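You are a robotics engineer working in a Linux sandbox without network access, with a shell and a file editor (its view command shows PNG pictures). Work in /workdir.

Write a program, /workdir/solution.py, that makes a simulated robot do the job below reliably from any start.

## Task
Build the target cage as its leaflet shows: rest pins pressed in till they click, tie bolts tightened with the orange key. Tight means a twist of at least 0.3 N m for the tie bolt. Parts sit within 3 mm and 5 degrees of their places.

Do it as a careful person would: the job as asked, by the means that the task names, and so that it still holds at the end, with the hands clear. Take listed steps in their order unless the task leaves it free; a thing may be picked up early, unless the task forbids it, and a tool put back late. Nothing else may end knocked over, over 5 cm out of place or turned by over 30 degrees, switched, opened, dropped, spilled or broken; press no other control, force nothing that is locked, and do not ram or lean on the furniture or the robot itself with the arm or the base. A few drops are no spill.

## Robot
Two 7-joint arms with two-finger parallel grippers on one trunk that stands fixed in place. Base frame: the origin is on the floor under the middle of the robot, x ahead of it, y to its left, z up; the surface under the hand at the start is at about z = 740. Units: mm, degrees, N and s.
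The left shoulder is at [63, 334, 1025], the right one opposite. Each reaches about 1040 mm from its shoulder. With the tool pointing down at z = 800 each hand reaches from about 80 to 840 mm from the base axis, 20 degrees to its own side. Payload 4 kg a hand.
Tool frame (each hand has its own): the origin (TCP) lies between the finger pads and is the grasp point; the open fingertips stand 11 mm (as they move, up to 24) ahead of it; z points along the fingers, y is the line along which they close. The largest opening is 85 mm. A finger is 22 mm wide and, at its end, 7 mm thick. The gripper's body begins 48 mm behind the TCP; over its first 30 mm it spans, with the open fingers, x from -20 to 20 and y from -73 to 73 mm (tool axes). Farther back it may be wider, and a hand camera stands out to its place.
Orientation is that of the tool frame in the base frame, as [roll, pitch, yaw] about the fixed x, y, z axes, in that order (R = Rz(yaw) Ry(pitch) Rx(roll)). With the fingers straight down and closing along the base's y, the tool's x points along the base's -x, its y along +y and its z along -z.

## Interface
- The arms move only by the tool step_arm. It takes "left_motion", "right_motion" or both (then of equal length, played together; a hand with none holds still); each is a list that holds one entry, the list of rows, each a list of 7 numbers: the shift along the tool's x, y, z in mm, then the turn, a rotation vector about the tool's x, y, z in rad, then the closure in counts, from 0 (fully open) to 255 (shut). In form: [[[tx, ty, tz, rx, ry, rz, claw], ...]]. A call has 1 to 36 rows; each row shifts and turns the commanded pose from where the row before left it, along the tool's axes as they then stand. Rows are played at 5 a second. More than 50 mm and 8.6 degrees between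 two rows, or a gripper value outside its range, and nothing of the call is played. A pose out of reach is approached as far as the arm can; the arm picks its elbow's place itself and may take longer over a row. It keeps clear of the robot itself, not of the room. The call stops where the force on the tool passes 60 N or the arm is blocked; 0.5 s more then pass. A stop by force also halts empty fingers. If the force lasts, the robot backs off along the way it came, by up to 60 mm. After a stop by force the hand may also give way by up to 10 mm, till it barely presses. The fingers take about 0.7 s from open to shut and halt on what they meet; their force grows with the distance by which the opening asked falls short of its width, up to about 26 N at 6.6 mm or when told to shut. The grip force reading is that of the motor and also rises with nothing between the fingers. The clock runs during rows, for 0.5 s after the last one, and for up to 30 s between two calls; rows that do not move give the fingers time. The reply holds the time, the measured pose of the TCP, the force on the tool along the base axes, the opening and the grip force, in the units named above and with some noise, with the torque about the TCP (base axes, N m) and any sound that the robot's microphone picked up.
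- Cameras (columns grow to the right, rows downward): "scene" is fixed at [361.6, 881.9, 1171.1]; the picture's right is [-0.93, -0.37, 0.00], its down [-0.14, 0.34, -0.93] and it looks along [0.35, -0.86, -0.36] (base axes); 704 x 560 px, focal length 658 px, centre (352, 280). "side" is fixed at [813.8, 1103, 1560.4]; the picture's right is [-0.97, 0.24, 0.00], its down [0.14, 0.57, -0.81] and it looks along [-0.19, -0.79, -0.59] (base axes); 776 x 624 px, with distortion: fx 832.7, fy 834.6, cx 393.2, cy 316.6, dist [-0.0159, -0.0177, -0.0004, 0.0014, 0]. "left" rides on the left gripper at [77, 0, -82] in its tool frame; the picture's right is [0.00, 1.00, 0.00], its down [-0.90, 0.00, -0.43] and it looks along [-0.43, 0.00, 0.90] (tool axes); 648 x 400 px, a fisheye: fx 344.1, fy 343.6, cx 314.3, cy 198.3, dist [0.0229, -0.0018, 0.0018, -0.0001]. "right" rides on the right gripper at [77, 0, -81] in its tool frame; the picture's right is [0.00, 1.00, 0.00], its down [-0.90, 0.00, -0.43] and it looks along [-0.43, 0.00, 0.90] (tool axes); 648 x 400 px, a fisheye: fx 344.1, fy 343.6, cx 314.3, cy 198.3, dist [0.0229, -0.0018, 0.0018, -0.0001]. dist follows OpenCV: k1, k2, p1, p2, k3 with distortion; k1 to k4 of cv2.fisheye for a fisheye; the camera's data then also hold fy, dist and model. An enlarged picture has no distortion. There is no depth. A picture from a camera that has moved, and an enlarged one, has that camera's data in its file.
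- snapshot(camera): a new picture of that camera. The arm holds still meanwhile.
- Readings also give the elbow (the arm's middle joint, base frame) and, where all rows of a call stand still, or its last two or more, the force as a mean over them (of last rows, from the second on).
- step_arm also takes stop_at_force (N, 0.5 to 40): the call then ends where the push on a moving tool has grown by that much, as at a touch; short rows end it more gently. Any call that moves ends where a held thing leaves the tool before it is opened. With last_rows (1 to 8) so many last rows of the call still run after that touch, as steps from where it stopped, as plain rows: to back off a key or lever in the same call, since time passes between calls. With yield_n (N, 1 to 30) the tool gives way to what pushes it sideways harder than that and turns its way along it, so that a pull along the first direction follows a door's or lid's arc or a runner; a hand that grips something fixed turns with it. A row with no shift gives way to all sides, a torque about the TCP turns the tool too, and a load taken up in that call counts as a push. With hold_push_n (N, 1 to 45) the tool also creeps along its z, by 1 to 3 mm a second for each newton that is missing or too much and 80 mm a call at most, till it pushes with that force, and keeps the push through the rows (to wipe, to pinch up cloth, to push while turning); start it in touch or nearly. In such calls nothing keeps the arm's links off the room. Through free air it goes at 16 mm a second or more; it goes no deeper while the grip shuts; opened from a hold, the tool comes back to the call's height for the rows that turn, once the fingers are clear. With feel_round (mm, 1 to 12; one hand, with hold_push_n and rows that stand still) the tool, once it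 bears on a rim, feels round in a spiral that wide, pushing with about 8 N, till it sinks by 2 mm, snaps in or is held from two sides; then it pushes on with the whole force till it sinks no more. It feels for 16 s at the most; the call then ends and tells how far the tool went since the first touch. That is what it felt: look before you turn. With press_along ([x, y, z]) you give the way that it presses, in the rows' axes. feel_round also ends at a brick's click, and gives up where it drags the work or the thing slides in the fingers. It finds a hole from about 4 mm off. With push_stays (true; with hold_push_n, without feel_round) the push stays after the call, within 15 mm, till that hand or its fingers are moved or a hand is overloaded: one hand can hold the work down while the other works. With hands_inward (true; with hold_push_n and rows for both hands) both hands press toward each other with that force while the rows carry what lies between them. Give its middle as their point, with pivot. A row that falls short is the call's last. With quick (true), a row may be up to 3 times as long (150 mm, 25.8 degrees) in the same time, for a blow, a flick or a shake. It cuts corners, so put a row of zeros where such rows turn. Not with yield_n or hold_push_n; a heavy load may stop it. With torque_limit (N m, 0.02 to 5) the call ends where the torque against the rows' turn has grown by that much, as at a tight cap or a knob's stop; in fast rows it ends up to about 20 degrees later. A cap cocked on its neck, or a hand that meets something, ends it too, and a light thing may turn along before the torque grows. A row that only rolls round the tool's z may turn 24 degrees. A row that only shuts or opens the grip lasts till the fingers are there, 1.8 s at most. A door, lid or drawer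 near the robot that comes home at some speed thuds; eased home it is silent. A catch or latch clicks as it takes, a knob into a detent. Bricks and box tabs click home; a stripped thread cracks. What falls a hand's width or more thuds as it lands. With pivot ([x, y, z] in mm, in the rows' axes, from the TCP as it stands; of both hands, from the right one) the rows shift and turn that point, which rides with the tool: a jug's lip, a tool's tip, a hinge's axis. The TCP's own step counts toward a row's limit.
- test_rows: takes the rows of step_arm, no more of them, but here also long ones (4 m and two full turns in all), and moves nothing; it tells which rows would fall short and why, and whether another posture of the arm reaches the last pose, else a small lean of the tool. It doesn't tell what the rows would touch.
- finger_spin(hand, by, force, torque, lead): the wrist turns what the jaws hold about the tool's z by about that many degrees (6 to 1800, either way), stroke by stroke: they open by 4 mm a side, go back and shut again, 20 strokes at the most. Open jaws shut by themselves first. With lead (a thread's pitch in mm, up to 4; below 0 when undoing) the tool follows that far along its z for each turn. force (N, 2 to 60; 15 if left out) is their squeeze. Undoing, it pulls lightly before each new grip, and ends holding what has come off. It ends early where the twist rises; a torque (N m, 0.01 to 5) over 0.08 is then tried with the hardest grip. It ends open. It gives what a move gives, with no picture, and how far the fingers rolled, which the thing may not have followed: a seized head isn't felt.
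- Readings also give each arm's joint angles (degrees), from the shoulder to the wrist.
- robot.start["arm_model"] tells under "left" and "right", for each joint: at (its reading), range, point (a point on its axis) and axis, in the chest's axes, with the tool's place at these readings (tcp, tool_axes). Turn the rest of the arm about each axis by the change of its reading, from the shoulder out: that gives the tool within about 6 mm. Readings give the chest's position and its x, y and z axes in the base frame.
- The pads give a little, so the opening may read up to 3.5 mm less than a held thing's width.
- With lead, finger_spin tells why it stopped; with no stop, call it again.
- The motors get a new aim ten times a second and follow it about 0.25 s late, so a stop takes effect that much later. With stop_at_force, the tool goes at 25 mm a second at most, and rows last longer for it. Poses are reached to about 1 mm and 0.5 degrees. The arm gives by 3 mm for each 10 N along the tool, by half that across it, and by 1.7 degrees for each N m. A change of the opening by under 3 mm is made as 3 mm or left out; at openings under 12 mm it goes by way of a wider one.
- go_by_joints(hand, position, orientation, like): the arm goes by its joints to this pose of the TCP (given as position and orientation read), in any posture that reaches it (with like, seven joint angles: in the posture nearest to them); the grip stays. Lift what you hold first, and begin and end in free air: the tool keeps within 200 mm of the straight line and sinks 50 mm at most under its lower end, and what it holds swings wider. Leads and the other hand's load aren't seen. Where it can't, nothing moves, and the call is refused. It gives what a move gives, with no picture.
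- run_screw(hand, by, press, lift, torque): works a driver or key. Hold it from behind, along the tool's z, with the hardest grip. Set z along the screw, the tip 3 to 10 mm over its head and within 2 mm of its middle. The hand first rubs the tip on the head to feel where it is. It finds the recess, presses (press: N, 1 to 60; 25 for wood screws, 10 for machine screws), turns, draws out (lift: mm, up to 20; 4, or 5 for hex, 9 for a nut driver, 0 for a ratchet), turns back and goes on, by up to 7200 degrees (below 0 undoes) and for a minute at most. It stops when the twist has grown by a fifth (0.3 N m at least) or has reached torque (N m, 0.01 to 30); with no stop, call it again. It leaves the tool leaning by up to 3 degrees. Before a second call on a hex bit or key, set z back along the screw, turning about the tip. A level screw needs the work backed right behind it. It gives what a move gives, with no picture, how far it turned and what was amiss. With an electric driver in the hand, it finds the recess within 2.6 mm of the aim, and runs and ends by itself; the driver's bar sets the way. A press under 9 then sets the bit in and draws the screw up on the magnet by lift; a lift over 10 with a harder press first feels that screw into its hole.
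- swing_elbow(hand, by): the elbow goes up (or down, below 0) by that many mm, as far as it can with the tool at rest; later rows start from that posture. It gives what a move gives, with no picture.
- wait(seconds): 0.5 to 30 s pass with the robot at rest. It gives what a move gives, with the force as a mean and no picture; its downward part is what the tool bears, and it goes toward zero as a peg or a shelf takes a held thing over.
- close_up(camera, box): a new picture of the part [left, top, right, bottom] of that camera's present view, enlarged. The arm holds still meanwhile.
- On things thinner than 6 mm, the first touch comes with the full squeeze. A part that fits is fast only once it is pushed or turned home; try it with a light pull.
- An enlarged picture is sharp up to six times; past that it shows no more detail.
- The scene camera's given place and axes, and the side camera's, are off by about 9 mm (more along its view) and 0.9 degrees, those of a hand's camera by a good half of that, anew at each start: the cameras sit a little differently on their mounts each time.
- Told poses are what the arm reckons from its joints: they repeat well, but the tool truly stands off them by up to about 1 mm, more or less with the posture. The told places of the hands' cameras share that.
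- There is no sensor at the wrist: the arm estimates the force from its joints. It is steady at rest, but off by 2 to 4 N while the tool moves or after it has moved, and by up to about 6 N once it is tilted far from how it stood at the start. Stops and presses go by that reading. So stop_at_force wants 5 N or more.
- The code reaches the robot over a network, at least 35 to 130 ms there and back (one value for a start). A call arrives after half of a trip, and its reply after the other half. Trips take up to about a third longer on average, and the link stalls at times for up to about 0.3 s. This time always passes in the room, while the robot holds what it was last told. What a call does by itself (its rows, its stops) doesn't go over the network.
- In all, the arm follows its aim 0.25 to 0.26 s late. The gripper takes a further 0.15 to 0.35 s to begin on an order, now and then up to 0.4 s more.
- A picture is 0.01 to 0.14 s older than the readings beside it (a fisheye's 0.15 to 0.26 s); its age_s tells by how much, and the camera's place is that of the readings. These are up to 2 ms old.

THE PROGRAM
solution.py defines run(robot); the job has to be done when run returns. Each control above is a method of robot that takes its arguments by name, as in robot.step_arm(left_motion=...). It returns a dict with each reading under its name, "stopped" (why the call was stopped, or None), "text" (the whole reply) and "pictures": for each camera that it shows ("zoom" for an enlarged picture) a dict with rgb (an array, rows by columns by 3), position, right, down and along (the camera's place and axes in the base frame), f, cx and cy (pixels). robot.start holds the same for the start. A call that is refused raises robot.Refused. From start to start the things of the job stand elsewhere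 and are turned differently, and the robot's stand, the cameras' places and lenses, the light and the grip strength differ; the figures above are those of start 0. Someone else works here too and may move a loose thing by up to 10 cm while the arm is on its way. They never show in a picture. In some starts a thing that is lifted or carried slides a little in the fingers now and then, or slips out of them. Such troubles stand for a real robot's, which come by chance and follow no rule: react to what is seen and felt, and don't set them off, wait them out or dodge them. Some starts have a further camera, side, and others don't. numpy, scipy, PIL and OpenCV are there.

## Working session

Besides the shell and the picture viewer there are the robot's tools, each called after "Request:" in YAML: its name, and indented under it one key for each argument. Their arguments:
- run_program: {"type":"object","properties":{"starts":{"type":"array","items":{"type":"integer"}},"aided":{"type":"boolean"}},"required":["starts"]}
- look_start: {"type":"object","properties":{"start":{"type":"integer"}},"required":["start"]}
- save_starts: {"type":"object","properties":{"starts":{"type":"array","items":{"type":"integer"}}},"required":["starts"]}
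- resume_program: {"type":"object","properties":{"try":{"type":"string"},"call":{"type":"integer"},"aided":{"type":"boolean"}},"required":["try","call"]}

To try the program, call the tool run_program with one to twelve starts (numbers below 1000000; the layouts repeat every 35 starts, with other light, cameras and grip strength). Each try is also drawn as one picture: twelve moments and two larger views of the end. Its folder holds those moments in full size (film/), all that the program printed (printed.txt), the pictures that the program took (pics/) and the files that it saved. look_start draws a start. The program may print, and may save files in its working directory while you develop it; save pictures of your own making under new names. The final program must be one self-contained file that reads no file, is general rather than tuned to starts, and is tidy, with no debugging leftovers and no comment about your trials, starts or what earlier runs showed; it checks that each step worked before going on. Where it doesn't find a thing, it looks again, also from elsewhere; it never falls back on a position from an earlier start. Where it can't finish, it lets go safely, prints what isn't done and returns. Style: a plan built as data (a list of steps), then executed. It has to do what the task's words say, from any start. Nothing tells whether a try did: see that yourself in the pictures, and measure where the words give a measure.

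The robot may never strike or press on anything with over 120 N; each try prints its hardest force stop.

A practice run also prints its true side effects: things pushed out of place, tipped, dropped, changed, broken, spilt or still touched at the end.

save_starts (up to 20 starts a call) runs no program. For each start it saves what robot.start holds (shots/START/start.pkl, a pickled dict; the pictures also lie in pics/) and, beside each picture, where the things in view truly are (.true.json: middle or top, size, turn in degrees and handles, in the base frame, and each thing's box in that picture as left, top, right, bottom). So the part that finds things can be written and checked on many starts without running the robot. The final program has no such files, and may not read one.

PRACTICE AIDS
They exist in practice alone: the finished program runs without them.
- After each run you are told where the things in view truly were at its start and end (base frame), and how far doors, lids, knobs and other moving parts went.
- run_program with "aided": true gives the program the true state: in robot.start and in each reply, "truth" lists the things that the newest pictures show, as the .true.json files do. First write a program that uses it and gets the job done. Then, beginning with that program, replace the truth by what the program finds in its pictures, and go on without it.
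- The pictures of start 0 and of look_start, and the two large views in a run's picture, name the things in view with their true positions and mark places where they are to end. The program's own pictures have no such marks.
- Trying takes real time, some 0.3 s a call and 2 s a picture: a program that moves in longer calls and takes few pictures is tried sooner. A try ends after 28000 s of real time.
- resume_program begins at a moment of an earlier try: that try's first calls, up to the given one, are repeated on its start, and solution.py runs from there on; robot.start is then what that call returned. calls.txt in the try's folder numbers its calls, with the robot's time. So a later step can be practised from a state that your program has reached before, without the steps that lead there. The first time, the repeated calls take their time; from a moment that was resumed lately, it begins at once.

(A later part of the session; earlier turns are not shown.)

```bash
cd /workdir && cat src/c_vision.py
```

```text
# ---------------------------------------------------------------- pictures, and fitting shapes to them

def told_pose(picture):
    u, _, v = np.linalg.svd(np.array([picture["right"], picture["down"], picture["along"]]).T)
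    return pose(picture["position"], u @ v)


class View:
    """A picture, the pose of its camera (axes: right, down, along) and the (shape, pose) pairs that block its sight."""

    def __init__(self, picture, camera=None, screens=()):
        self.pose = told_pose(picture) if camera is None else camera
        self.screens = list(screens)
        self.focal = np.array([picture["f"], picture.get("fy", picture["f"])])
        self.centre = np.array([picture["cx"], picture["cy"]])
        self.lens = picture["dist"] if picture.get("model") == "fisheye" else None
        self.size = np.array(picture["rgb"].shape[1::-1])
        self.rgb = cv2.GaussianBlur(picture["rgb"].astype(np.float32), (0, 0), 0.7)
        red, blue = self.rgb[..., 0], self.rgb[..., 2]
        self.channels = [self.rgb.mean(2), 200 * (red - blue) / (red + blue + 40)]

    def cues(self):
        """From 0 to 1 in each pixel: how much darker, and how much warmer in colour, it is than its surroundings."""
        window = np.ones((int(0.2 * self.focal[0]),) * 2, np.uint8)
        grey, warm = self.channels
        ground = cv2.blur(cv2.morphologyEx(grey, cv2.MORPH_CLOSE, window), (9, 9))
        return [np.clip((0.75 - grey / (ground + 1)) / 0.25, 0, 1), np.clip((warm - np.median(warm) - 20) / 40, 0, 1)]

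    def silhouettes(self):
        return [150 - 50 * self.cues[GREY], 50 * self.cues[WARM]]

    def open_pixels(self, screens=()):
        """1 where none of the screens is in the picture."""
        mask = np.ones(self.size[::-1], np.float32)
        for shape, T in self.screens + list(screens):
            for corners in shape.corners:
                points = carry(T, corners)
                if (carry(inverse(self.pose), points)[:, 2] > 5).all():
                    outline = cv2.convexHull(self.project(points).round().astype(np.int32))
                    cv2.fillConvexPoly(mask, outline, 0.0)
        return cv2.erode(mask, np.ones((5, 5), np.uint8))

    @property
    def eye(self):
        return self.pose[:3, 3]

    def project(self, points):
        q = carry(inverse(self.pose), points)
        if self.lens is None:
            return self.centre + self.focal * q[..., :2] / np.maximum(q[..., 2:], 1e-3)
        angle = np.arctan2(np.linalg.norm(q[..., :2], axis=-1), q[..., 2])
        bent = angle * np.polyval(np.r_[self.lens[::-1], 1], angle ** 2)
        return self.centre + self.focal * unit(q[..., :2]) * bent[..., None]

    def rays(self, pixels):
        flat = (np.asarray(pixels, float) - self.centre) / self.focal
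        if self.lens is None:
            return unit(np.concatenate([flat, np.ones_like(flat[..., :1])], -1)) @ self.pose[:3, :3].T
        angle = bent = np.linalg.norm(flat, axis=-1, keepdims=True)
        for _ in range(5):
            angle = bent / np.polyval(np.r_[self.lens[::-1], 1], angle ** 2)
        return np.concatenate([unit(flat) * np.sin(angle), np.cos(angle)], -1) @ self.pose[:3, :3].T

    def on_level(self, pixels, z):
        rays = self.rays(pixels)
        return self.eye + rays * (z - self.eye[2]) / np.minimum(rays[..., 2:], -1e-3)

    def inside(self, pixels, margin=0.0):
        return np.all((pixels >= margin) & (pixels <= self.size - 1 - margin), -1)


def sample(image, pixels):
    pixels = np.asarray(pixels, np.float32)
    flat = pixels.reshape(-1, 2)
    padded = np.pad(flat, ((0, -len(flat) % 1024), (0, 0))).reshape(-1, 1024, 2)
    values = cv2.remap(image, padded, None, cv2.INTER_LINEAR, borderMode=cv2.BORDER_REPLICATE)
    return values.reshape(-1, *image.shape[2:])[:len(flat)].reshape(pixels.shape[:-1] + image.shape[2:])


def passes_near(shape, T, eye, points, margin):
    """For each solid and each point: whether the line of sight comes within margin of the ball around the solid."""
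    lengths, middles = np.linalg.norm(points - eye, axis=1), carry(T, shape.middles) - eye
    ahead = middles @ ((points - eye) / lengths[:, None]).T
    nearest = np.clip(ahead, 0, lengths)
    return np.sum(middles ** 2, 1)[:, None] - 2 * ahead * nearest + nearest ** 2 < (shape.radii[:, None] + margin) ** 2


def hidden(shape, T, eye, points, margin):
    """Which points the shape, grown by margin, hides from the eye; a solid that houses the eye hides nothing."""
    result = np.zeros(len(points), bool)
    start, steps = carry(inverse(T), eye), (points - eye) @ T[:3, :3]
    lengths = np.linalg.norm(steps, axis=1)
    for planes, near in zip(shape.solids, passes_near(shape, T, eye, points, 3)):
        near = np.flatnonzero(near & ~result)
        depth = margin - planes[:, 3] - planes[:, :3] @ start
        if len(near) and depth.min() < 0:
            rate = steps[near] @ planes[:, :3].T
            cut = depth / np.where(np.abs(rate) < 1e-9, 1e-9, rate)
            enter = np.where(rate < -1e-9, cut, 0).max(1)
            leave = np.where(rate < -1e-9, 1, cut).min(1)
            result[near] = enter < np.minimum(leave, 1 - max(margin, 0) * 3 / lengths[near])
    return result


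def visible_edges(shape, T, view, screens):
    """Indices of the shape's edge points that the view should show."""
    sight = unit(carry(inverse(T), view.eye) - shape.point)
    facing_1, facing_2 = np.sum(sight * shape.face_1, 1), np.sum(sight * shape.face_2, 1)
    shown = np.where(shape.outline_only, facing_1 * facing_2 < 0, np.maximum(facing_1, facing_2) > 0.25)
    index = np.flatnonzero(shown & (np.abs(np.sum(sight * shape.tangent, 1)) < 0.97))
    points = carry(T, shape.point[index])
    keep = view.inside(view.project(points), 4)
    index, points = index[keep], points[keep]
    covered = hidden(shape, T, view.eye, points, -0.12)
    for other, place in screens:
        covered |= hidden(other, place, view.eye, points, 0.5)
    return index[~covered]


INDEPENDENT_POINTS = 40


@dataclass
class Matches:
    """Edge points found in a picture: each has to lie in a plane through the camera."""
    index: np.ndarray
    normal: np.ndarray
    found: np.ndarray
    eye: np.ndarray
    pixel: float


def match_edges(shape, T, view, index, reach, rough=False):
    points = carry(T, shape.point[index])
    pixels = view.project(points)
    along = unit(view.project(points + 0.1 * shape.tangent[index] @ T[:3, :3].T) - pixels)
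    across = along[:, ::-1] * [1, -1]
    outward = view.project(points + 0.1 * shape.outward[index] @ T[:3, :3].T) - pixels
    across *= np.where(np.sum(across * outward, 1) < 0, -1, 1)[:, None]
    pixel = float(np.median(np.linalg.norm(points - view.eye, axis=1)) / view.focal[0])
    width = int(np.ceil(reach / pixel)) + 1
    offsets = np.arange(-width - 2, width + 3)
    grid = pixels[:, None, None] + offsets[:, None, None] * across[:, None, None] + \
        np.array([-1.0, 0, 1])[:, None] * along[:, None, None]
    warm = shape.channel[index][:, None] == WARM
    images = view.silhouettes if rough else view.channels
    profile = np.where(warm, *(sample(images[c], grid).mean(2) for c in (WARM, GREY)))
    slope = (profile[:, 2:] - profile[:, :-2]) / 2
    tone = shape.tone[index][:, None]
    slope = np.where(tone == EITHER, np.abs(slope), slope * tone)
    peak = slope[:, 1:-1]
    contrast = peak / np.where(warm, 150, profile[:, 2:-2] + 50)
    valid = (peak >= slope[:, :-2]) & (peak > slope[:, 2:]) & (contrast > 0.022)
    merit = valid * np.sqrt(np.clip(contrast, 0, 0.25)) * np.exp(-0.7 * (offsets[2:-2] / width) ** 2)
    best, rows = merit.argmax(1), np.arange(len(index))
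    before, at, after = (slope[rows, best + k] for k in range(3))
    offset = offsets[2:-2][best] + 0.5 * (before - after) / np.minimum(before - 2 * at + after, -1e-6)
    spot = pixels + across * np.clip(offset, -width - 1, width + 1)[:, None]
    normal = unit(np.cross(view.rays(spot), view.rays(spot + along)))
    normal *= np.sign(np.sum(normal * (view.rays(spot + across) - view.rays(spot)), 1))[:, None]
    return Matches(index, normal, merit[rows, best] > 0, view.eye, pixel)


def misfit(shape, T, matches):
    """The edge points' distances from their planes, and how these change with a twist of T."""
    points = carry(T, shape.point[matches.index])
    rates = np.c_[matches.normal, np.cross(points - T[:3, 3], matches.normal)]
    return np.sum(matches.normal * (points - matches.eye), 1), rates


@dataclass
class Fit:
    pose: np.ndarray
    support: float = 0.0
    mark_support: float = 0.0
    count: int = 0
    information: np.ndarray = field(default_factory=lambda: np.zeros((6, 6)))

    @property
    def merit(self):
        """From 0 to 1: how well the pictures bear the pose out."""
        return (2 * self.support + self.mark_support) / 3 * min(1.0, self.count / 40)


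def known_to(shifts, turns, axes=np.eye(3)):
    """The information matrix of a pose that is known to these mm along, and degrees about, the given axes."""
    frame = np.kron(np.eye(2), axes)
    return frame @ np.diag(1 / np.r_[shifts, np.radians(turns)] ** 2) @ frame.T


def spread(side, height, tilt, spin):
    return known_to((side, side, height), (tilt, tilt, spin))


def fit_shape(shape, guess, views, prior, reach, screens=(), start=None, rough=False):
    """Moves the shape from start (or guess) till its edges lie on the pictures' edges; prior ties it to guess.

    A rough fit heeds only the outline of what is dark or warm, and so finds its way from farther off.
    """
    T, result = guess if start is None else start, Fit(guess)
    finest = max(3.0 if rough else 0.3, 1.2 * np.mean([np.linalg.norm(v.eye - T[:3, 3]) / v.focal[0] for v in views]))
    rounds = max(1, int(np.ceil(np.log(max(reach / finest, 1)) / np.log(1.6))))
    outline = carry(T, shape.point[::max(1, len(shape.point) // 80)])
    blocking = [[body for body in [*screens, *view.screens] if passes_near(*body, view.eye, outline, 15).any()] for view in views]
    for width in np.r_[[reach] * (1 + rough), np.geomspace(max(reach, finest), finest, rounds + 1)]:
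        indices = [visible_edges(shape, T, view, bodies) for view, bodies in zip(views, blocking)]
        if rough:
            indices = [index[shape.outline_only[index] * shape.tone[index] != 0] for index in indices]
        found = [match_edges(shape, T, view, index, width, rough) for view, index in zip(views, indices) if len(index) > 5]
        if not found:
            return Fit(guess)
        for _ in range(3):
            errors, rates = (np.concatenate(a) for a in zip(*(misfit(shape, T, m) for m in found)))
            weights = np.concatenate([m.found * np.where(shape.tone[m.index] == EITHER, 0.4, 1.0) for m in found])
            weights = weights / (1 + (errors / (0.4 * width)) ** 2) ** 2 / max(width, finest) ** 2
            weights *= min(1.0, INDEPENDENT_POINTS * len(found) / len(weights))
            information = rates.T @ (rates * weights[:, None])
            pull = rates.T @ (errors * weights) + prior @ twist_between(guess, T)
            T = twisted(T, -np.linalg.solve(information + prior, pull))
        good = np.concatenate([m.found for m in found]) & (np.abs(errors) < finest)
        marks = np.concatenate([shape.group[m.index] >= MARKS for m in found])
        result = Fit(T, good.mean(), good[marks].mean() if marks.sum() > 8 else good.mean(), int(good.sum()), information)
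    return result


def seat_camera(sightings, shape, prior):
    """How a camera truly sits, as a pose in its told frame, and where the shape is.

    sightings holds for each view the camera's told pose, the view, and the shape's pose as it appears from the camera.
    """
    first = sightings[-1][0] @ sightings[-1][2]
    fits = [fit_shape(shape, view.pose @ seen, [view], spread(10, 10, 2, 5), 2.0) for _, view, seen in sightings]
    thing, correction, mounting = first, np.zeros(6), spread(6, 6, 0.7, 0.7)
    for _ in range(3):
        normal = np.zeros((12, 12))
        normal[:6, :6], normal[6:, 6:] = prior, mounting
        pull = np.r_[prior @ twist_between(thing, aligned(first, UP)), -mounting @ correction]
        for (told, view, _), fit in zip(sightings, fits):
            camera = told @ twisted(np.eye(4), correction)
            seen = camera @ inverse(view.pose) @ fit.pose
            axes, lever = camera[:3, :3], seen[:3, 3] - camera[:3, 3]
            rates = np.c_[np.eye(6), -np.block([[axes, np.cross(axes.T, lever).T], [np.zeros((3, 3)), axes]])]
            doubt = np.linalg.inv(fit.information + spread(50, 50, 9, 9)) + np.linalg.inv(spread(0.3, 0.3, 0.06, 0.06))
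            normal += rates.T @ np.linalg.solve(doubt, rates)
            pull += rates.T @ np.linalg.solve(doubt, twist_between(thing, seen))
        step = np.linalg.solve(normal, pull)
        thing, correction = twisted(thing, step[:6]), correction + step[6:]
    return twisted(np.eye(4), correction), thing


class Chart:
    """The bench from above, put together from several views: what is dark or warm at each height."""

    def __init__(self, views, centre, half, screens=(), cell=2.5):
        self.cell, steps = cell, np.arange(-half, half + 1, cell)
        self.grid = np.stack(np.meshgrid(steps + centre[0], steps + centre[1]), -1)
        self.views = [(view, view.open_pixels(screens)) for view in views]
        self.layers = {}

    def layer(self, channel, z):
        """The cue where nearly all the views that show a spot agree on it."""
        if (channel, z) not in self.layers:
            size = self.grid.shape[:2]
            points = np.dstack([self.grid, np.full(size, z)])[::4, ::4]
            spots = np.moveaxis(np.indices(size)[::-1], 0, -1).astype(np.float32) / 4
            total, weights = np.zeros((2, *size), np.float32)
            for view, mask in self.views:
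                coarse = np.dstack([view.project(points), 1e5 / np.sum((points - view.eye) ** 2, -1)]).astype(np.float32)
                fine = cv2.remap(coarse, spots, None, cv2.INTER_LINEAR, borderMode=cv2.BORDER_REPLICATE)
                cue, seen = (cv2.remap(image, fine[..., 0], fine[..., 1], cv2.INTER_LINEAR) for image in (view.cues[channel], mask))
                weight = seen * (1.3 - cue) * fine[..., 2]
                total, weights = total + weight * cue, weights + weight
            self.layers[channel, z] = total / np.maximum(weights, 1e-9)
        return self.layers[channel, z]

    def pattern(self, signs):
        """For level cuts through the (channel, shape, pose) signs: weights for a cue's mean inside less that just outside."""
        half = int(max(np.linalg.norm(carry(T, sign.hull)[:, :2], axis=1).max() for _, sign, T in signs) / self.cell) + 5
        spots = np.moveaxis(np.mgrid[-half:half + 1, -half:half + 1][::-1], 0, -1) * self.cell
        cuts = {}
        for channel, sign, T in signs:
            heights = carry(T, sign.hull)[:, 2]
            for z in np.linspace(heights.min(), heights.max(), 2 * int(np.clip(np.ptp(heights) / 14, 1, 3)) + 1)[1::2]:
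                points = carry(inverse(T), np.dstack([spots, np.full(spots.shape[:2], z)]))
                inside = np.any([(points @ planes[:, :3].T + planes[:, 3]).max(-1) < 0 for planes in sign.solids], 0)
                cuts[channel, 2 * round(z / 2)] = inside | cuts.get((channel, 2 * round(z / 2)), False)
        for (channel, z), inside in cuts.items():
            if inside.any():
                weights = inside / inside.sum()
                for axis, way in itertools.product((0, 1), (1, -1)):
                    beside = (np.roll(inside, 2 * way, axis) | np.roll(inside, 3 * way, axis)) & ~(inside | np.roll(inside, way, axis))
                    weights = weights - beside / beside.sum() / 4
                yield channel, z, weights.astype(np.float32)

    def peaks(self, signs, yaws, count):
        """The best (score, shift and turn on the bench) for signs that are given as they stand over the origin."""
        pattern = list(self.pattern(signs))
        best = np.full(self.grid.shape[:2], -1.0, np.float32)
        best_yaw = np.zeros_like(best)
        for yaw in yaws:
            score = 0
            for channel, z, weights in pattern:
                turning = cv2.getRotationMatrix2D((len(weights) // 2,) * 2, -float(yaw), 1)
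                score += cv2.filter2D(self.layer(channel, z), -1, cv2.warpAffine(weights, turning, weights.shape)) / len(pattern)
            best_yaw[score > best] = yaw
            best = np.maximum(best, score)
        found = []
        for _ in range(count):
            row, column = np.unravel_index(best.argmax(), best.shape)
            found.append((float(best[row, column]), upright((*self.grid[row, column], 0), best_yaw[row, column])))
            cv2.circle(best, (int(column), int(row)), 6, -1.0, -1)
        return found
```

```bash
cd /workdir && cat src/d_arms.py src/e_bench.py
```

```text
# ---------------------------------------------------------------- arms

UPPER_ARM, FOREARM, HAND_LENGTH = 420.8, 314.4, 309.5
WIDE_OPEN, SHUT = 85, 0


def between(start, goal, step=45.0, swing=8.0, start_heading=None, goal_heading=None):
    """Evenly spaced tool poses that lead from start to goal."""
    a, b = tool_angles(start), tool_angles(goal)
    a[0] = a[0] if start_heading is None else start_heading
    b[0] = a[0] + wrap(b[0] - a[0]) if goal_heading is None else goal_heading
    count = max(1, int(np.ceil(max(distance(start, goal) / step, np.linalg.norm(b - a) / swing))))
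    return [tool_pose(start[:3, 3] + s * (goal[:3, 3] - start[:3, 3]), *(a + s * (b - a)))
            for s in np.arange(1, count + 1) / count]


class Arm:
    """One arm with its gripper and camera. It keeps track of the commanded pose, from which the rows count."""

    def __init__(self, robot, name):
        self.robot, self.name, self.reading = robot, name, robot.start
        self.side = 1 if name == "left" else -1
        chest = pose(robot.start["chest position"], np.array(robot.start["chest axes"]).T)
        self.shoulder = carry(chest, (63, 334 * self.side, 0))
        self.rest = tool_pose(carry(chest, (330, 480 * self.side, 55)), 30 * self.side)
        self.offset = np.zeros(3)
        self.aim, self.doubt, self.asked_opening = self.tool, 0.3, WIDE_OPEN
        self.fisheye = View(robot.start["pictures"][name])
        self.told_mount = inverse(self.tool) @ self.fisheye.pose
        self.mount = self.told_mount
        self.sightings = []
        self.load, self.held = None, None       # the thing in the hand, and its pose in the tool frame

    @property
    def tool(self):
        axes = Rotation.from_euler("xyz", self.reading[self.name + "_orientation"], degrees=True).as_matrix()
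        return pose(self.reading[self.name + "_position"] + self.offset, axes)

    @property
    def opening(self):
        return self.reading[self.name + "_grip_width"]

    @property
    def force(self):
        return np.array(self.reading.get(self.name + "_mean force", self.reading[self.name + "_force"]))

    def heading(self, T, present=False):
        """The heading of T, counted so that a turn between two of them stays within the wrist's range."""
        middle = azimuth(T[:3, 3] - self.shoulder) - present * self.side * self.reading[self.name + "_joint angles"][6]
        return middle + wrap(tool_angles(T)[0] - middle)

    def strain(self, tools):
        """For each tool pose, 0 where the arm is at ease, more near its limits, infinite beyond them."""
        x, z = tools[..., :3, 0], tools[..., :3, 2]
        wrist = tools[..., :3, 3] - HAND_LENGTH * z
        reach, out = np.linalg.norm(wrist - self.shoulder, axis=-1), unit(wrist - self.shoulder)
        left = unit(np.cross(UP, out))
        drop = np.arccos(np.clip((FOREARM ** 2 + reach ** 2 - UPPER_ARM ** 2) / (2 * FOREARM * reach), -1, 1))[..., None]
        forearm = out * np.cos(drop) - np.cross(out, left) * np.sin(drop)
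        top, bend = np.cross(forearm, left), angle_between(forearm, z)
        x = x - (forearm + z) * (np.sum(x * forearm, -1) / np.maximum(1 + np.sum(forearm * z, -1), 0.01))[..., None]
        twist = np.degrees(np.arctan2(np.sum(x * left, -1), np.sum(x * top, -1)))
        swivel = wrap(np.degrees(np.arctan2(np.sum(z * left, -1), -np.sum(z * top, -1))), 180) * np.minimum(bend / 30, 1)
        used = np.stack([(reach - 600) / 118, (400 - reach) / 110, (bend - 80) / 33, (np.abs(twist) - 50) / 100,
                         (np.abs(twist + swivel) - 80) / 82, (300 - np.linalg.norm(wrist[..., :2], axis=-1)) / 80])
        return np.where(used.max(0) > 1, np.inf, np.sum(np.maximum(used, 0) ** 3, 0))

    def rows(self, start, poses):
        claw = 255.0 if self.asked_opening == SHUT else max(0.0, (WIDE_OPEN - self.asked_opening) / 0.334)
        steps = [inverse(a) @ b for a, b in zip([start, *poses], poses)]
        return [[*step[:3, 3], *Rotation.from_matrix(step[:3, :3]).as_rotvec(), claw] for step in steps]

    def can_follow(self, poses):
        keep = np.unique(np.linspace(0, len(poses) - 1, 36).round().astype(int))
        try:
            reply = self.robot.test_rows(**{self.name + "_motion": [self.rows(self.aim, [poses[k] for k in keep])]})
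        except self.robot.Refused:
            return False
        return "every row is in reach" in reply["text"]

    def take_reading(self, reply, doubt):
        """After a call that leaves the commanded pose near the measured one."""
        self.reading = reply
        self.aim, self.doubt = self.tool, doubt
        return reply

    def shift_frame(self, by):
        self.offset, self.aim = self.offset + by, shifted(self.aim, by)

    def play(self, poses, opening=None, **options):
        """Moves through the poses; True if nothing stopped it."""
        self.asked_opening = self.asked_opening if opening is None else opening
        for k in range(0, len(poses), 36):
            start, part = self.aim, poses[k:k + 36]
            self.reading = self.robot.step_arm(**{self.name + "_motion": [self.rows(start, part)]}, **options)
            stop = self.reading["stopped"]
            if stop and "on the row's line" in stop and "stop_at_force" in options:
                self.aim = min((twisted(a, s * twist_between(a, b)) for a, b in zip([start, *part], part) for s in
                                np.linspace(0, 1, 31)), key=lambda T: distance(T, self.tool))
                self.doubt += 0.1
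            elif stop:
                self.take_reading(self.reading, 0.3)
            if stop:
                return False
            self.aim = part[-1]
        return True

    def glide(self, poses, opening=None):
        """Moves through free air, stands still and squares the commanded pose with the measured one."""
        if not self.play([*poses, poses[-1], poses[-1]], opening):
            return False
        error = twist_between(self.aim, self.tool)
        if np.linalg.norm(error[:3]) > 2.5 or np.linalg.norm(error[3:]) > 0.02:
            self.take_reading(self.reading, 1.0)
            return False
        gain = self.doubt / (self.doubt + 1)
        self.aim, self.doubt = twisted(self.aim, gain * error), gain
        return True

    def grip(self, opening):
        self.play([self.aim], opening)
        return self.opening

    def look(self, points=None):
        """A picture as the hand stands: enlarged to the points, if there are any and they fit into one."""
        box = None
        if points is not None:
            self.fisheye.pose = self.tool @ self.mount
            pixels = np.clip(self.fisheye.project(points), 0, self.fisheye.size)
            half = max(np.ptp(pixels, axis=0).max() / 2 + 10, 70)
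            if half < 270:
                halves = np.minimum(half, self.fisheye.size / 2)
                middle = np.clip((pixels.min(0) + pixels.max(0)) / 2, halves, self.fisheye.size - halves)
                box = [int(k) for k in (*(middle - halves), *(middle + halves))]
        if box is None:
            picture = self.robot.snapshot(camera=self.name)["pictures"][self.name]
        else:
            picture = self.robot.close_up(camera=self.name, box=box)["pictures"]["zoom"]
        view = View(picture)
        view.tool, view.opening = view.pose @ inverse(self.told_mount), self.opening
        return self.place_view(view)

    def place_view(self, view):
        """Puts a view of this arm where the camera is now known to sit."""
        tool = shifted(view.tool, self.offset)
        view.pose, view.screens = tool @ self.mount, [(hand_shape(round(view.opening)), tool)]
        return view

    def swing_to(self, goal):
        """By the joints, in any posture."""
        orientation = Rotation.from_matrix(goal[:3, :3]).as_euler("xyz", degrees=True)
        try:
            self.take_reading(self.robot.go_by_joints(hand=self.name, position=list(goal[:3, 3] - self.offset),
                                                      orientation=list(orientation)), 1.0)
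        except self.robot.Refused as refusal:
            raise Trouble(f"the {self.name} arm finds no way: {refusal}") from refusal


# ---------------------------------------------------------------- kinds of things

@dataclass(eq=False)
class Grip:
    """Where the pads go, the line along which they close, and the width there; in the thing's frame."""
    point: tuple
    across: np.ndarray
    width: float
    cost: float = 0.0
    leans: tuple = (0, 90)      # how far from plumb the thing's z may be
    headroom: float = None      # how far under the point the fingers may go, if the thing itself sets the limit


@dataclass(eq=False)
class Kind:
    name: str
    shape: Shape
    signs: list = ()            # (channel, shape): what stands out in a picture
    count: int = 1
    attitudes: list = (np.eye(4),)      # how it usually rests
    odd_attitudes: list = ()    # how it may come to rest after a fall
    doubles: list = (np.eye(4),)        # poses in its own frame that have the same signs
    likenesses: list = (np.eye(4),)     # poses in its own frame that leave it as it is
    grips: list = ()
    holes: list = ()            # (kind, pose) of what it can hold

    def resting(self, attitude, z):
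        """The pose with this attitude in which it bears on height z, its signs over the origin."""
        middle = carry(attitude, np.vstack([sign.hull for _, sign in self.signs])).mean(0)
        return shifted(attitude, (-middle[0], -middle[1], z - carry(attitude, self.shape.hull)[:, 2].min()))


def discs(centres, radius):
    shape = Shape()
    for centre in centres:
        shape.loft([(centre[2] - 1.5, circle(radius, 12)), (centre[2] + 1.5, circle(radius, 12))], centre=centre[:2])
    return shape.done()


def hole_signs(holes, radius):
    return [(GREY, discs([(x, y, 0) for x, y in holes], radius))]


def turns(axis, angles, about=(0, 0, 0)):
    return [pose(about) @ turn(axis, angle) @ inverse(pose(about)) for angle in angles]


def round_grips(z, width, **more):
    return [Grip((0, 0, z), level(angle), width, **more) for angle in np.arange(0.0, 180, 15)]


def bar_kind(name, half_span, dots, offsets):
    shape = bar_shape(half_span, dots)
    return Kind(name, shape, [(GREY, shape)], 2,
                odd_attitudes=[*turns("x", [90]), *turns("y", (10, 25, 45, 65, 90))], doubles=turns("x", (0, 90, 180, 270)),
                likenesses=turns("z", (0, 180)),
                grips=[Grip((x, 0, 1), across, width, abs(x) / 40) for x in offsets
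                       for across, width in ((level(90.0), 24.0), (UP, BAR_HEIGHT))])


def post_kind():
    shape = post_shape()
    sides = [Grip((0, 0, z), level(angle), 22.0 if angle % 60 else 25.0, 0.0 if z else 0.3,
                  (0 if angle % 60 else 45, 90))
             for z in (10, 0, -10) for angle in np.arange(0.0, 180, 30)]
    return Kind("post", shape, [(GREY, shape)], 8, turns("x", (0, 90, 70)), turns("x", (50, 25)), turns("z", (0, 30, 60, 90)),
                [spin @ flip for spin in turns("z", (0, 120, 240)) for flip in turns("x", (0, 180))],
                sides + [Grip((0, 0, 0), UP, POST_BODY + 2 * SPIGOT, 1.0, (80, 90))])


def pin_kind():
    cap = Shape().lathe([(-11, 7.25), (0, 7.25)]).done()
    return Kind("rest pin", pin_shape(), [(WARM, cap)], 3, turns("y", [90]), turns("y", (60, 120, 0)),
                turns("x", range(0, 360, 30), (0, 0, -5.5)), turns("z", range(0, 360, 15)), round_grips(-10, 14.5))


def bolt_kind():
    shape = bolt_shape()
    return Kind("tie bolt", shape, [(GREY, shape)], 4, turns("y", [90]), turns("y", (80, 70, 55, 40, 20)),
                turns("x", (0, 180), (0, 0, -BOLT_LENGTH / 2)), turns("z", range(0, 360, 15)),
                round_grips(-2, 13.0, leans=(0, 15), headroom=5.3) + round_grips(-35, 7.7, cost=1.0, leans=(8, 90)))


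def key_kind():
    handle = Shape().block(29, 7.8, -10, 10).done()
    return Kind("key", key_shape(), [(WARM, handle)], 1, turns("x", [90]), [*turns("x", (60, 120)), *turns("y", (45, 90))],
                turns("x", range(0, 360, 30)), turns("z", (0, 180)), [Grip((0, 0, 2), level(90.0), 15.7)])


def leaflet_kind():
    drawing = Shape().add(Shape().block(62, 34, -8, 8).done(), DRAWING).done()
    return Kind("leaflet", leaflet_shape(), [(WARM, discs(DRAWN_PINS, 5.0)), (GREY, drawing)])


POST, PIN, BOLT, KEY, LEAFLET = post_kind(), pin_kind(), bolt_kind(), key_kind(), leaflet_kind()
LONG_BAR = bar_kind("long bar", 80, (-48, -16, 16, 48), (0, -20, 20, -40, 40))
SHORT_BAR = bar_kind("short bar", 36, (-16, 16), (0, -15, 15, -30, 30))

STOREY = POST_BODY + BAR_HEIGHT
BOLT_TRAVEL = 3.7
PIN_SEATS = [pose((*hole, PIN_BODY)) for hole in PIN_HOLES]
LOWER_POST_SEATS, UPPER_POST_SEATS = ([pose((*hole, z + POST_BODY / 2)) for hole in CORNER_HOLES] for z in (0, STOREY))
LONG_BAR_SEATS = [pose((0, y, STOREY - BAR_HEIGHT / 2)) for y in (-36, 36)]
SHORT_BAR_SEATS = [upright((x, 0, 2 * STOREY - BAR_HEIGHT / 2), 90) for x in (-80, 80)]
BOLT_SEATS = [pose((*hole, 2 * STOREY + BOLT_WASHER + BOLT_TRAVEL)) for hole in CORNER_HOLES]
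CAGE = [(PIN, PIN_SEATS), (POST, LOWER_POST_SEATS), (LONG_BAR, LONG_BAR_SEATS), (POST, UPPER_POST_SEATS),
        (SHORT_BAR, SHORT_BAR_SEATS), (BOLT, BOLT_SEATS)]

PLATE = Kind("plate", plate_shape(), hole_signs(CORNER_HOLES, 7.5) + hole_signs(PIN_HOLES, 4.5) +
             [(WARM, Shape().block(50, 3, -1.5, 1.5, (0, -49)).done())],
             holes=[(kind, seat) for kind, seats in CAGE for seat in seats])
STAND = Kind("post stand", stand_shape(), hole_signs(STAND_HOLES, 8.0),
             holes=[(POST, pose((*hole, POST_BODY / 2))) for hole in STAND_HOLES])
RACK = Kind("rack", rack_shape(), hole_signs([(0, 0), *RACK_PINS, *RACK_BOLTS], 4.5),
            holes=[(KEY, upright((0, 0, KEY_LENGTH - RACK_DEPTH), 90)), *((PIN, pose((*h, PIN_BODY))) for h in RACK_PINS),
                   *((BOLT, pose((*h, BOLT_LENGTH - RACK_DEPTH))) for h in RACK_BOLTS)])
PARTS = (KEY, PIN, BOLT, LONG_BAR, SHORT_BAR, POST)
UNSEEN = Kind("room for what is not yet seen", Shape().block(500, 700, 0, 165).block(250, 700, 0, 300, (370, 0)).done())


# ---------------------------------------------------------------- what is known of the bench

@dataclass(eq=False)
class Thing:
    """Its pose counts from the thing that it sits in, if there is one."""
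    kind: Kind
    local: np.ndarray
    holder: "Thing" = None

    @property
    def pose(self):
        return self.local if self.holder is None else self.holder.pose @ self.local

    @pose.setter
    def pose(self, T):
        self.local = T if self.holder is None else inverse(self.holder.pose) @ T

    @property
    def body(self):
        return self.kind.shape, self.pose


class Relief:
    """The height of the bench at each spot, with the things on it widened by each of three margins."""
    CELL, LOW, SIZE, MARGINS = 1.5, np.array([-450.0, -1275.0]), (1200, 1700), (2.0, 5.0, 12.0)

    def __init__(self, table, things):
        self.tops = np.full((len(self.MARGINS), *self.SIZE), table, np.float32)
        for thing in things:
            (row, column), patch = self.patch(thing.kind.shape, thing.pose.round(3).tobytes())
            window = self.tops[:, row:row + patch.shape[1], column:column + patch.shape[2]]
            np.maximum(window, patch[:, :window.shape[1], :window.shape[2]], out=window)

    @classmethod
    def cells(cls, points):
        return np.clip((points[..., :2] - cls.LOW) / cls.CELL + 0.5, 0, np.array(cls.SIZE) - 1).astype(int)

    @classmethod
    @functools.lru_cache(200)
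    def patch(cls, shape, pose_bytes):
        T = np.frombuffer(pose_bytes).reshape(4, 4)
        hull = carry(T, shape.hull)
        low, high = cls.cells(hull.min(0) - 15), cls.cells(hull.max(0) + 15) + 1
        spots = cls.LOW + cls.CELL * np.moveaxis(np.mgrid[low[0]:high[0], low[1]:high[1]], 0, -1)
        top = np.zeros(high - low, np.float32)
        for planes in shape.solids:
            planes = planes @ inverse(T)
            rise = np.where(np.abs(planes[:, 2]) < 1e-6, 1e-6, planes[:, 2])
            heights = -(spots @ planes[:, :2].T + planes[:, 3]) / rise
            roof, floor = heights[..., rise > 0].min(-1), heights[..., rise < 0].max(-1)
            top = np.maximum(top, np.where(roof > floor, roof, 0).astype(np.float32))
        sizes = [2 * round(margin / cls.CELL) + 1 for margin in cls.MARGINS]
        return low, np.array([cv2.dilate(top, cv2.getStructuringElement(cv2.MORPH_ELLIPSE, (k, k))) for k in sizes])

    def height(self, points, grade):
        cells = self.cells(np.asarray(points))
        return self.tops[grade, cells[..., 0], cells[..., 1]]

    def gap(self, points, grade):
        """How far the points could sink."""
        return np.min(points[..., 2] - self.height(points, grade), -1)

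    def room(self, points):
        """How many of the margins the points keep."""
        return sum(self.gap(points, grade) > 0.8 for grade in range(len(self.MARGINS)))


TABLE_GUESS = 740.0


class Bench:
    def __init__(self):
        self.things, self.table = [], TABLE_GUESS
        self.ground = []        # outlines that are known to lie on the table

    def all(self, kind):
        return [thing for thing in self.things if thing.kind is kind]

    def the(self, kind):
        return next(iter(self.all(kind)), None)

    def parts(self):
        return [thing for thing in self.things if thing.kind.grips]

    def loose(self):
        return [thing for thing in self.parts() if thing.holder is not self.the(PLATE)]

    def contents(self, holder, without=()):
        return [(thing.kind, thing.local) for thing in self.things if thing.holder is holder and thing not in without]

    def occupant(self, holder, local):
        return next((thing for thing in self.things if thing.holder is holder and distance(thing.local, local) < 6), None)

    def missing(self, kind):
        return kind.count - len(self.all(kind))

    def family(self, holder):
        return [thing for thing in self.things if holder is not None and holder in (thing, thing.holder)]

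    def add(self, kind, local, holder=None):
        self.things.append(Thing(kind, local, holder))
        return self.things[-1]

    def relief(self, without=(), more=()):
        return Relief(self.table, [thing for thing in self.things if thing not in without] + list(more))

    def screens(self, without=()):
        return [thing.body for thing in self.things if thing not in without and thing.kind is not UNSEEN]
```

```bash
cd /workdir && cat src/f_routes.py src/g_search.py
```

```text
# ---------------------------------------------------------------- ways through the air

HEADROOM = 18.0


def hand_points(opening, closed=None):
    return hand_shape(round(opening), closed and round(closed)).skin(7.0)


def place_points(tools, points):
    tools = np.asarray(tools)
    return points @ np.swapaxes(tools[..., :3, :3], -1, -2) + tools[..., None, :3, 3]


def roof_over(heights):
    """The lowest arch, without dips, that lies over all the heights."""
    steps = np.arange(len(heights))
    corners = [0]
    while corners[-1] < len(heights) - 1:
        k = corners[-1]
        corners.append(k + 1 + int(np.argmax((heights[k + 1:] - heights[k]) / (steps[k + 1:] - k))))
    return np.interp(steps, corners, heights[corners])


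def thinned(poses, step=45.0, swing=8.2):
    """As few of the poses as the length of a row allows; the first one is where the tool stands."""
    kept = [poses[0]]
    for here, following in zip(poses[1:], poses[2:]):
        twist = twist_between(kept[-1], following)
        if np.linalg.norm(twist[:3]) > step or np.degrees(np.linalg.norm(twist[3:])) > swing:
            kept.append(here)
    return kept[1:] + [poses[-1]]


def route(arm, start, goal, relief, points, floor=0.0):
    """(cost, poses): straight up, over everything with no point under floor, and straight down; None if there is none."""
    first, last = arm.heading(start, present=start is arm.aim), arm.heading(goal)
    half_way = tool_pose((start[:3, 3] + goal[:3, 3]) / 2, (first + last) / 2, (tool_angles(start)[1] + tool_angles(goal)[1]) / 2)
    inward = level(azimuth(arm.shoulder - half_way[:3, 3]))
    best = None
    for pull in (0, 70, 150, 250):
        via = shifted(half_way, inward * pull)
        legs = np.array([start, *between(start, via, 11, 2, first, (first + last) / 2),
                         *between(via, goal, 11, 2, (first + last) / 2, last)])
        swept = place_points(legs, points)
        lifted = floor - swept[..., 2].min(-1)
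        for grade, extra in ((2, 0.0), (1, 1.5), (0, 5.0)):
            arch = legs.copy()
            arch[:, 2, 3] = roof_over(legs[:, 2, 3] + np.maximum(np.maximum(HEADROOM - relief.gap(swept, grade), lifted), 0))
            arch = [T for a, b in zip(arch, arch[1:]) for T in between(a, b, 22, 4)]
            top = raised(start, max(0.0, arch[0][2, 3] - start[2, 3]))
            up, down = between(start, top, 40), between(arch[-1], goal, 40)
            length = sum(distance(a, b) for a, b in zip([start, *up, *arch, *down], [*up, *arch, *down]))
            strains = arm.strain(np.array([start, *arch, *down]))
            cost = length / 300 + extra + strains[min(np.isfinite(strains).argmax() + 1, len(arch)):].max()
            if np.isfinite(cost) and (best is None or cost < best[0]):
                pause = [top] * (distance(start, top) > 5), [arch[-1]] * 2 * (distance(arch[-1], goal) > 5)
                best = cost, (up + pause[0]) * bool(pause[0]) + thinned([top, *arch]) + pause[1] + down
        if best and best[0] < distance(start, goal) / 300 + 2:
            break
    return best


def vantages(arm, point, turns, tilts, span, relief, screens=()):
    """Tool poses, best first, from which the hand's camera sees the point from about span away."""
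    outward, options, costs = azimuth(point - arm.shoulder), [], []
    for (i, by), (j, tilt), side, up, far in itertools.product(enumerate(turns), enumerate(tilts), (0, -15, 15, -30, 30),
                                                               (8, -4, 20), (1.0, 1.2, 1.45)):
        axes = tool_pose((0, 0, 0), outward + by, tilt)
        camera = axes @ arm.mount
        sight = camera[:3, :3] @ unit([np.tan(np.radians(side)), -np.tan(np.radians(up)), 1])
        options.append(shifted(axes, point - span * far * sight - camera[:3, 3]))
        costs.append(0.15 * (i + j) + (side / 35) ** 2 + ((up - 8) / 25) ** 2 + 2 * (far - 1))
    costs = costs + arm.strain(np.array(options))
    for k in np.argsort(costs)[:np.isfinite(costs).sum()]:
        eye = (options[k] @ arm.mount)[:3, 3]
        if relief.gap(carry(options[k], hand_points(arm.asked_opening)), 2) > HEADROOM and \
                not any(hidden(shape, T, eye, point[None], 3.0)[0] for shape, T in screens):
            yield options[k]


# ---------------------------------------------------------------- finding things in pictures

SURE = 0.72


def middle_of(kind, T):
    return carry(T, kind.shape.hull.mean(0))


def best_views(views, kind, T, screens):
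    """The views that show the thing, the clearest first."""
    points = carry(T, kind.shape.point[::max(1, len(kind.shape.point) // 30)]) + UP
    clearness = []
    for view in views:
        shown = view.inside(view.project(points), 5)
        for body in [*screens, *view.screens] if shown.any() else ():
            shown &= ~hidden(*body, view.eye, points, 0)
        clearness.append((shown.mean() > 0.3) * shown.mean() ** 2 * view.focal[0] / np.linalg.norm(points[0] - view.eye))
    return [views[k] for k in np.argsort(clearness)[::-1] if clearness[k]]


def recognise(kind, guesses, views, screens, prior, reach, shape=None):
    """The best fit from any of the guesses: tried on two views, finished on three."""
    views = best_views(views, kind, guesses[0], screens)[:3]
    if not views:
        return Fit(guesses[0])
    fits = [fit_shape(shape or kind.shape, guess, views[:2], prior, reach, screens) for guess in guesses]
    k = int(np.argmax([fit.merit for fit in fits]))
    if fits[k].merit < 0.5:
        return fits[k]
    return fit_shape(shape or kind.shape, guesses[k], views, prior, min(reach, 3.0), screens, fits[k].pose)


def make_out(kind, guess, views, screens):
    """The fit of a part that is about a finger's width from the guess, and may be turned or lean."""
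    clear = best_views(views, kind, guess, screens)[:4]
    if not clear:
        return Fit(guess)
    rough = fit_shape(kind.shape, guess, clear, spread(8, 5, 10, 20), 10.0, screens, rough=True)
    if rough.support < 0.5:
        return Fit(guess)
    return recognise(kind, [rough.pose @ double for double in kind.doubles], clear, screens, spread(3, 3, 5, 10), 3.0)


def assembly(kind, contents):
    """One shape for a thing and the (kind, pose) pairs that sit in it."""
    shape = Shape().add(kind.shape, np.eye(4))
    for other, local in contents:
        shape.add(other.shape, local)
    return shape.done()


def find_fixture(bench, kind, views, centre, half, yaws, contents=(), slack=1.0):
    """Where a thing that lies flat on the table is; None if the views don't show it. slack widens all doubts."""
    base = pose((0, 0, bench.table - kind.shape.hull[:, 2].min()))
    signs = [(channel, sign, base @ local) for k, local in [(kind, np.eye(4)), *contents] for channel, sign in k.signs]
    screens = bench.screens(without=bench.family(bench.the(kind)))
    chart = Chart(views, centre, half, [body for body in screens if body[0] is not LEAFLET.shape], 3.0)
    prior = spread(8, 2 * slack, 0.3 * slack, 5)
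    for _, T in chart.peaks(signs, yaws, 3):
        guesses = [T @ base @ turn("z", angle) for angle in (0, -3, 3)]
        fit = recognise(kind, guesses, views, screens, prior, 6.0, assembly(kind, contents))
        if fit.merit > 0.6:
            return upright((*fit.pose[:2, 3], base[2, 3]), yaw_of(fit.pose))
    return None


def overlaps(kind, T, things):
    """Whether the core of a part at T lies inside one of the things."""
    core = carry(T, 0.6 * kind.shape.corners[0] + 0.4 * kind.shape.middles[0])
    core = np.vstack([core, core.mean(0)])
    return any(np.mean((carry(inverse(thing.pose), core) @ planes[:, :3].T + planes[:, 3]).max(1) < 0) > 0.2
               for thing in things if thing.kind is not UNSEEN for planes in thing.kind.shape.solids)


def find_parts(bench, kind, views, centre, half, thorough):
    """Adds parts of this kind that the views show and the bench lacks; thorough also tries odd places and attitudes."""
    chart = Chart(views, centre, half, [thing.body for thing in bench.parts() + bench.all(RACK) * (not thorough)])
    levels = (0, PLATE_THICKNESS, RACK_THICKNESS) if thorough else (0,)
    trials = [(attitude, z) for attitude in kind.attitudes for z in levels]
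    trials += [(attitude, 0) for attitude in kind.odd_attitudes if thorough]
    candidates = []
    for attitude, z in trials:
        rest = kind.resting(attitude, bench.table + z)
        radius = max(np.linalg.norm(carry(rest, sign.hull)[:, :2], axis=1).max() for _, sign in kind.signs)
        yaws = np.arange(0, 360 if lean(attitude) % 90 or kind is BOLT else 180, 400 / radius)
        signs = [(channel, sign, rest) for channel, sign in kind.signs]
        candidates += [(score, T @ rest) for score, T in chart.peaks(signs, yaws, 10 + 2 * bench.missing(kind))]
    failures = 0
    for score, T in sorted(candidates, key=lambda candidate: -candidate[0]):
        if not bench.missing(kind) or score < 0.15 or failures > 40:
            break
        if overlaps(kind, T, bench.parts() + bench.all(LEAFLET)):
            continue
        fit = make_out(kind, T, views, bench.screens())
        if DEBUG: DEBUG(kind, score, T, fit)
        sunk = bench.table - carry(fit.pose, kind.shape.hull)[:, 2].min()
        if fit.merit > SURE and sunk < 4 and not overlaps(kind, fit.pose, bench.things):
            bench.add(kind, standing(fit.pose))
        else:
            failures += 1


def find_in_holes(bench, holder, views):
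    """Adds the missing parts that sit in the holder."""
    for kind, local in holder.kind.holes:
        T = holder.pose @ local
        if bench.missing(kind) and not overlaps(kind, T, bench.parts()):
            guesses = [T @ turn("z", angle) for angle in (range(0, 180, 30) if kind in (POST, KEY) else [0])]
            fit = recognise(kind, guesses, views, bench.screens(), spread(2, 1, 2, 15), 3.0)
            if DEBUG: DEBUG(kind, 0, T, fit)
            if fit.merit > SURE - 0.05 and distance(fit.pose, T) < 8 and abs(fit.pose[2, 3] - T[2, 3]) < 4.5:
                bench.add(kind, inverse(holder.pose) @ fit.pose, holder)


def standing(T):
    """T made plumb, if it nearly is."""
    return aligned(T, UP * np.sign(T[2, 2])) if off_plumb(T) < 5 else T


def check_fixture(bench, thing, views):
    """Follows a fixture that was moved; False if the views should show it and don't."""
    kind, contents = thing.kind, bench.contents(thing)
    screens = bench.screens(without=bench.family(thing))
    if len(best_views(views, kind, thing.pose, screens)) < 2:
        return True
    fit = recognise(kind, [thing.pose], views, screens, spread(3, 1, 0.2, 2), 4.0, assembly(kind, contents))
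    found = upright((*fit.pose[:2, 3], thing.pose[2, 3]), yaw_of(fit.pose))
    if fit.merit < 0.6:
        found = find_fixture(bench, kind, views, thing.pose[:2, 3], 280, yaw_of(thing.pose) + np.arange(-45, 46, 3), contents)
    if found is not None:
        thing.pose = found
    return found is not None


def review(bench, views, outward, thorough):
    """Brings the bench up to date with the views: follows what was moved, forgets what is gone, adds what is missing."""
    centre = bench.the(PLATE).pose[:2, 3]
    for kind, heading in ((PLATE, 0), (RACK, 0), (LEAFLET, -90), (STAND, 0)):
        if bench.the(kind):
            check_fixture(bench, bench.the(kind), views)
            continue
        yaws = outward + heading + (np.arange(-180, 180, 3) if thorough else np.arange(-42, 43, 3))
        T = find_fixture(bench, kind, views, centre, 480, yaws, kind.holes if kind is RACK else ())
        if T is not None:
            bench.add(kind, T)
    for thing in bench.parts():
        screens = bench.screens([thing])
        if len(best_views(views, thing.kind, thing.pose, screens)) > 1:
            fit = recognise(thing.kind, [thing.pose], views, screens, spread(2, 1.5, 2, 8), 3.0)
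            if fit.merit < SURE - 0.15 or distance(fit.pose, thing.pose) > 5:
                bench.things.remove(thing)
    for holder in bench.all(RACK) + bench.all(STAND) + bench.all(PLATE):
        find_in_holes(bench, holder, views)
    for kind, care in itertools.product(PARTS, (False, True)[:1 + thorough]):
        if bench.missing(kind):
            find_parts(bench, kind, views, centre, 480, care)
DEBUG = None
```

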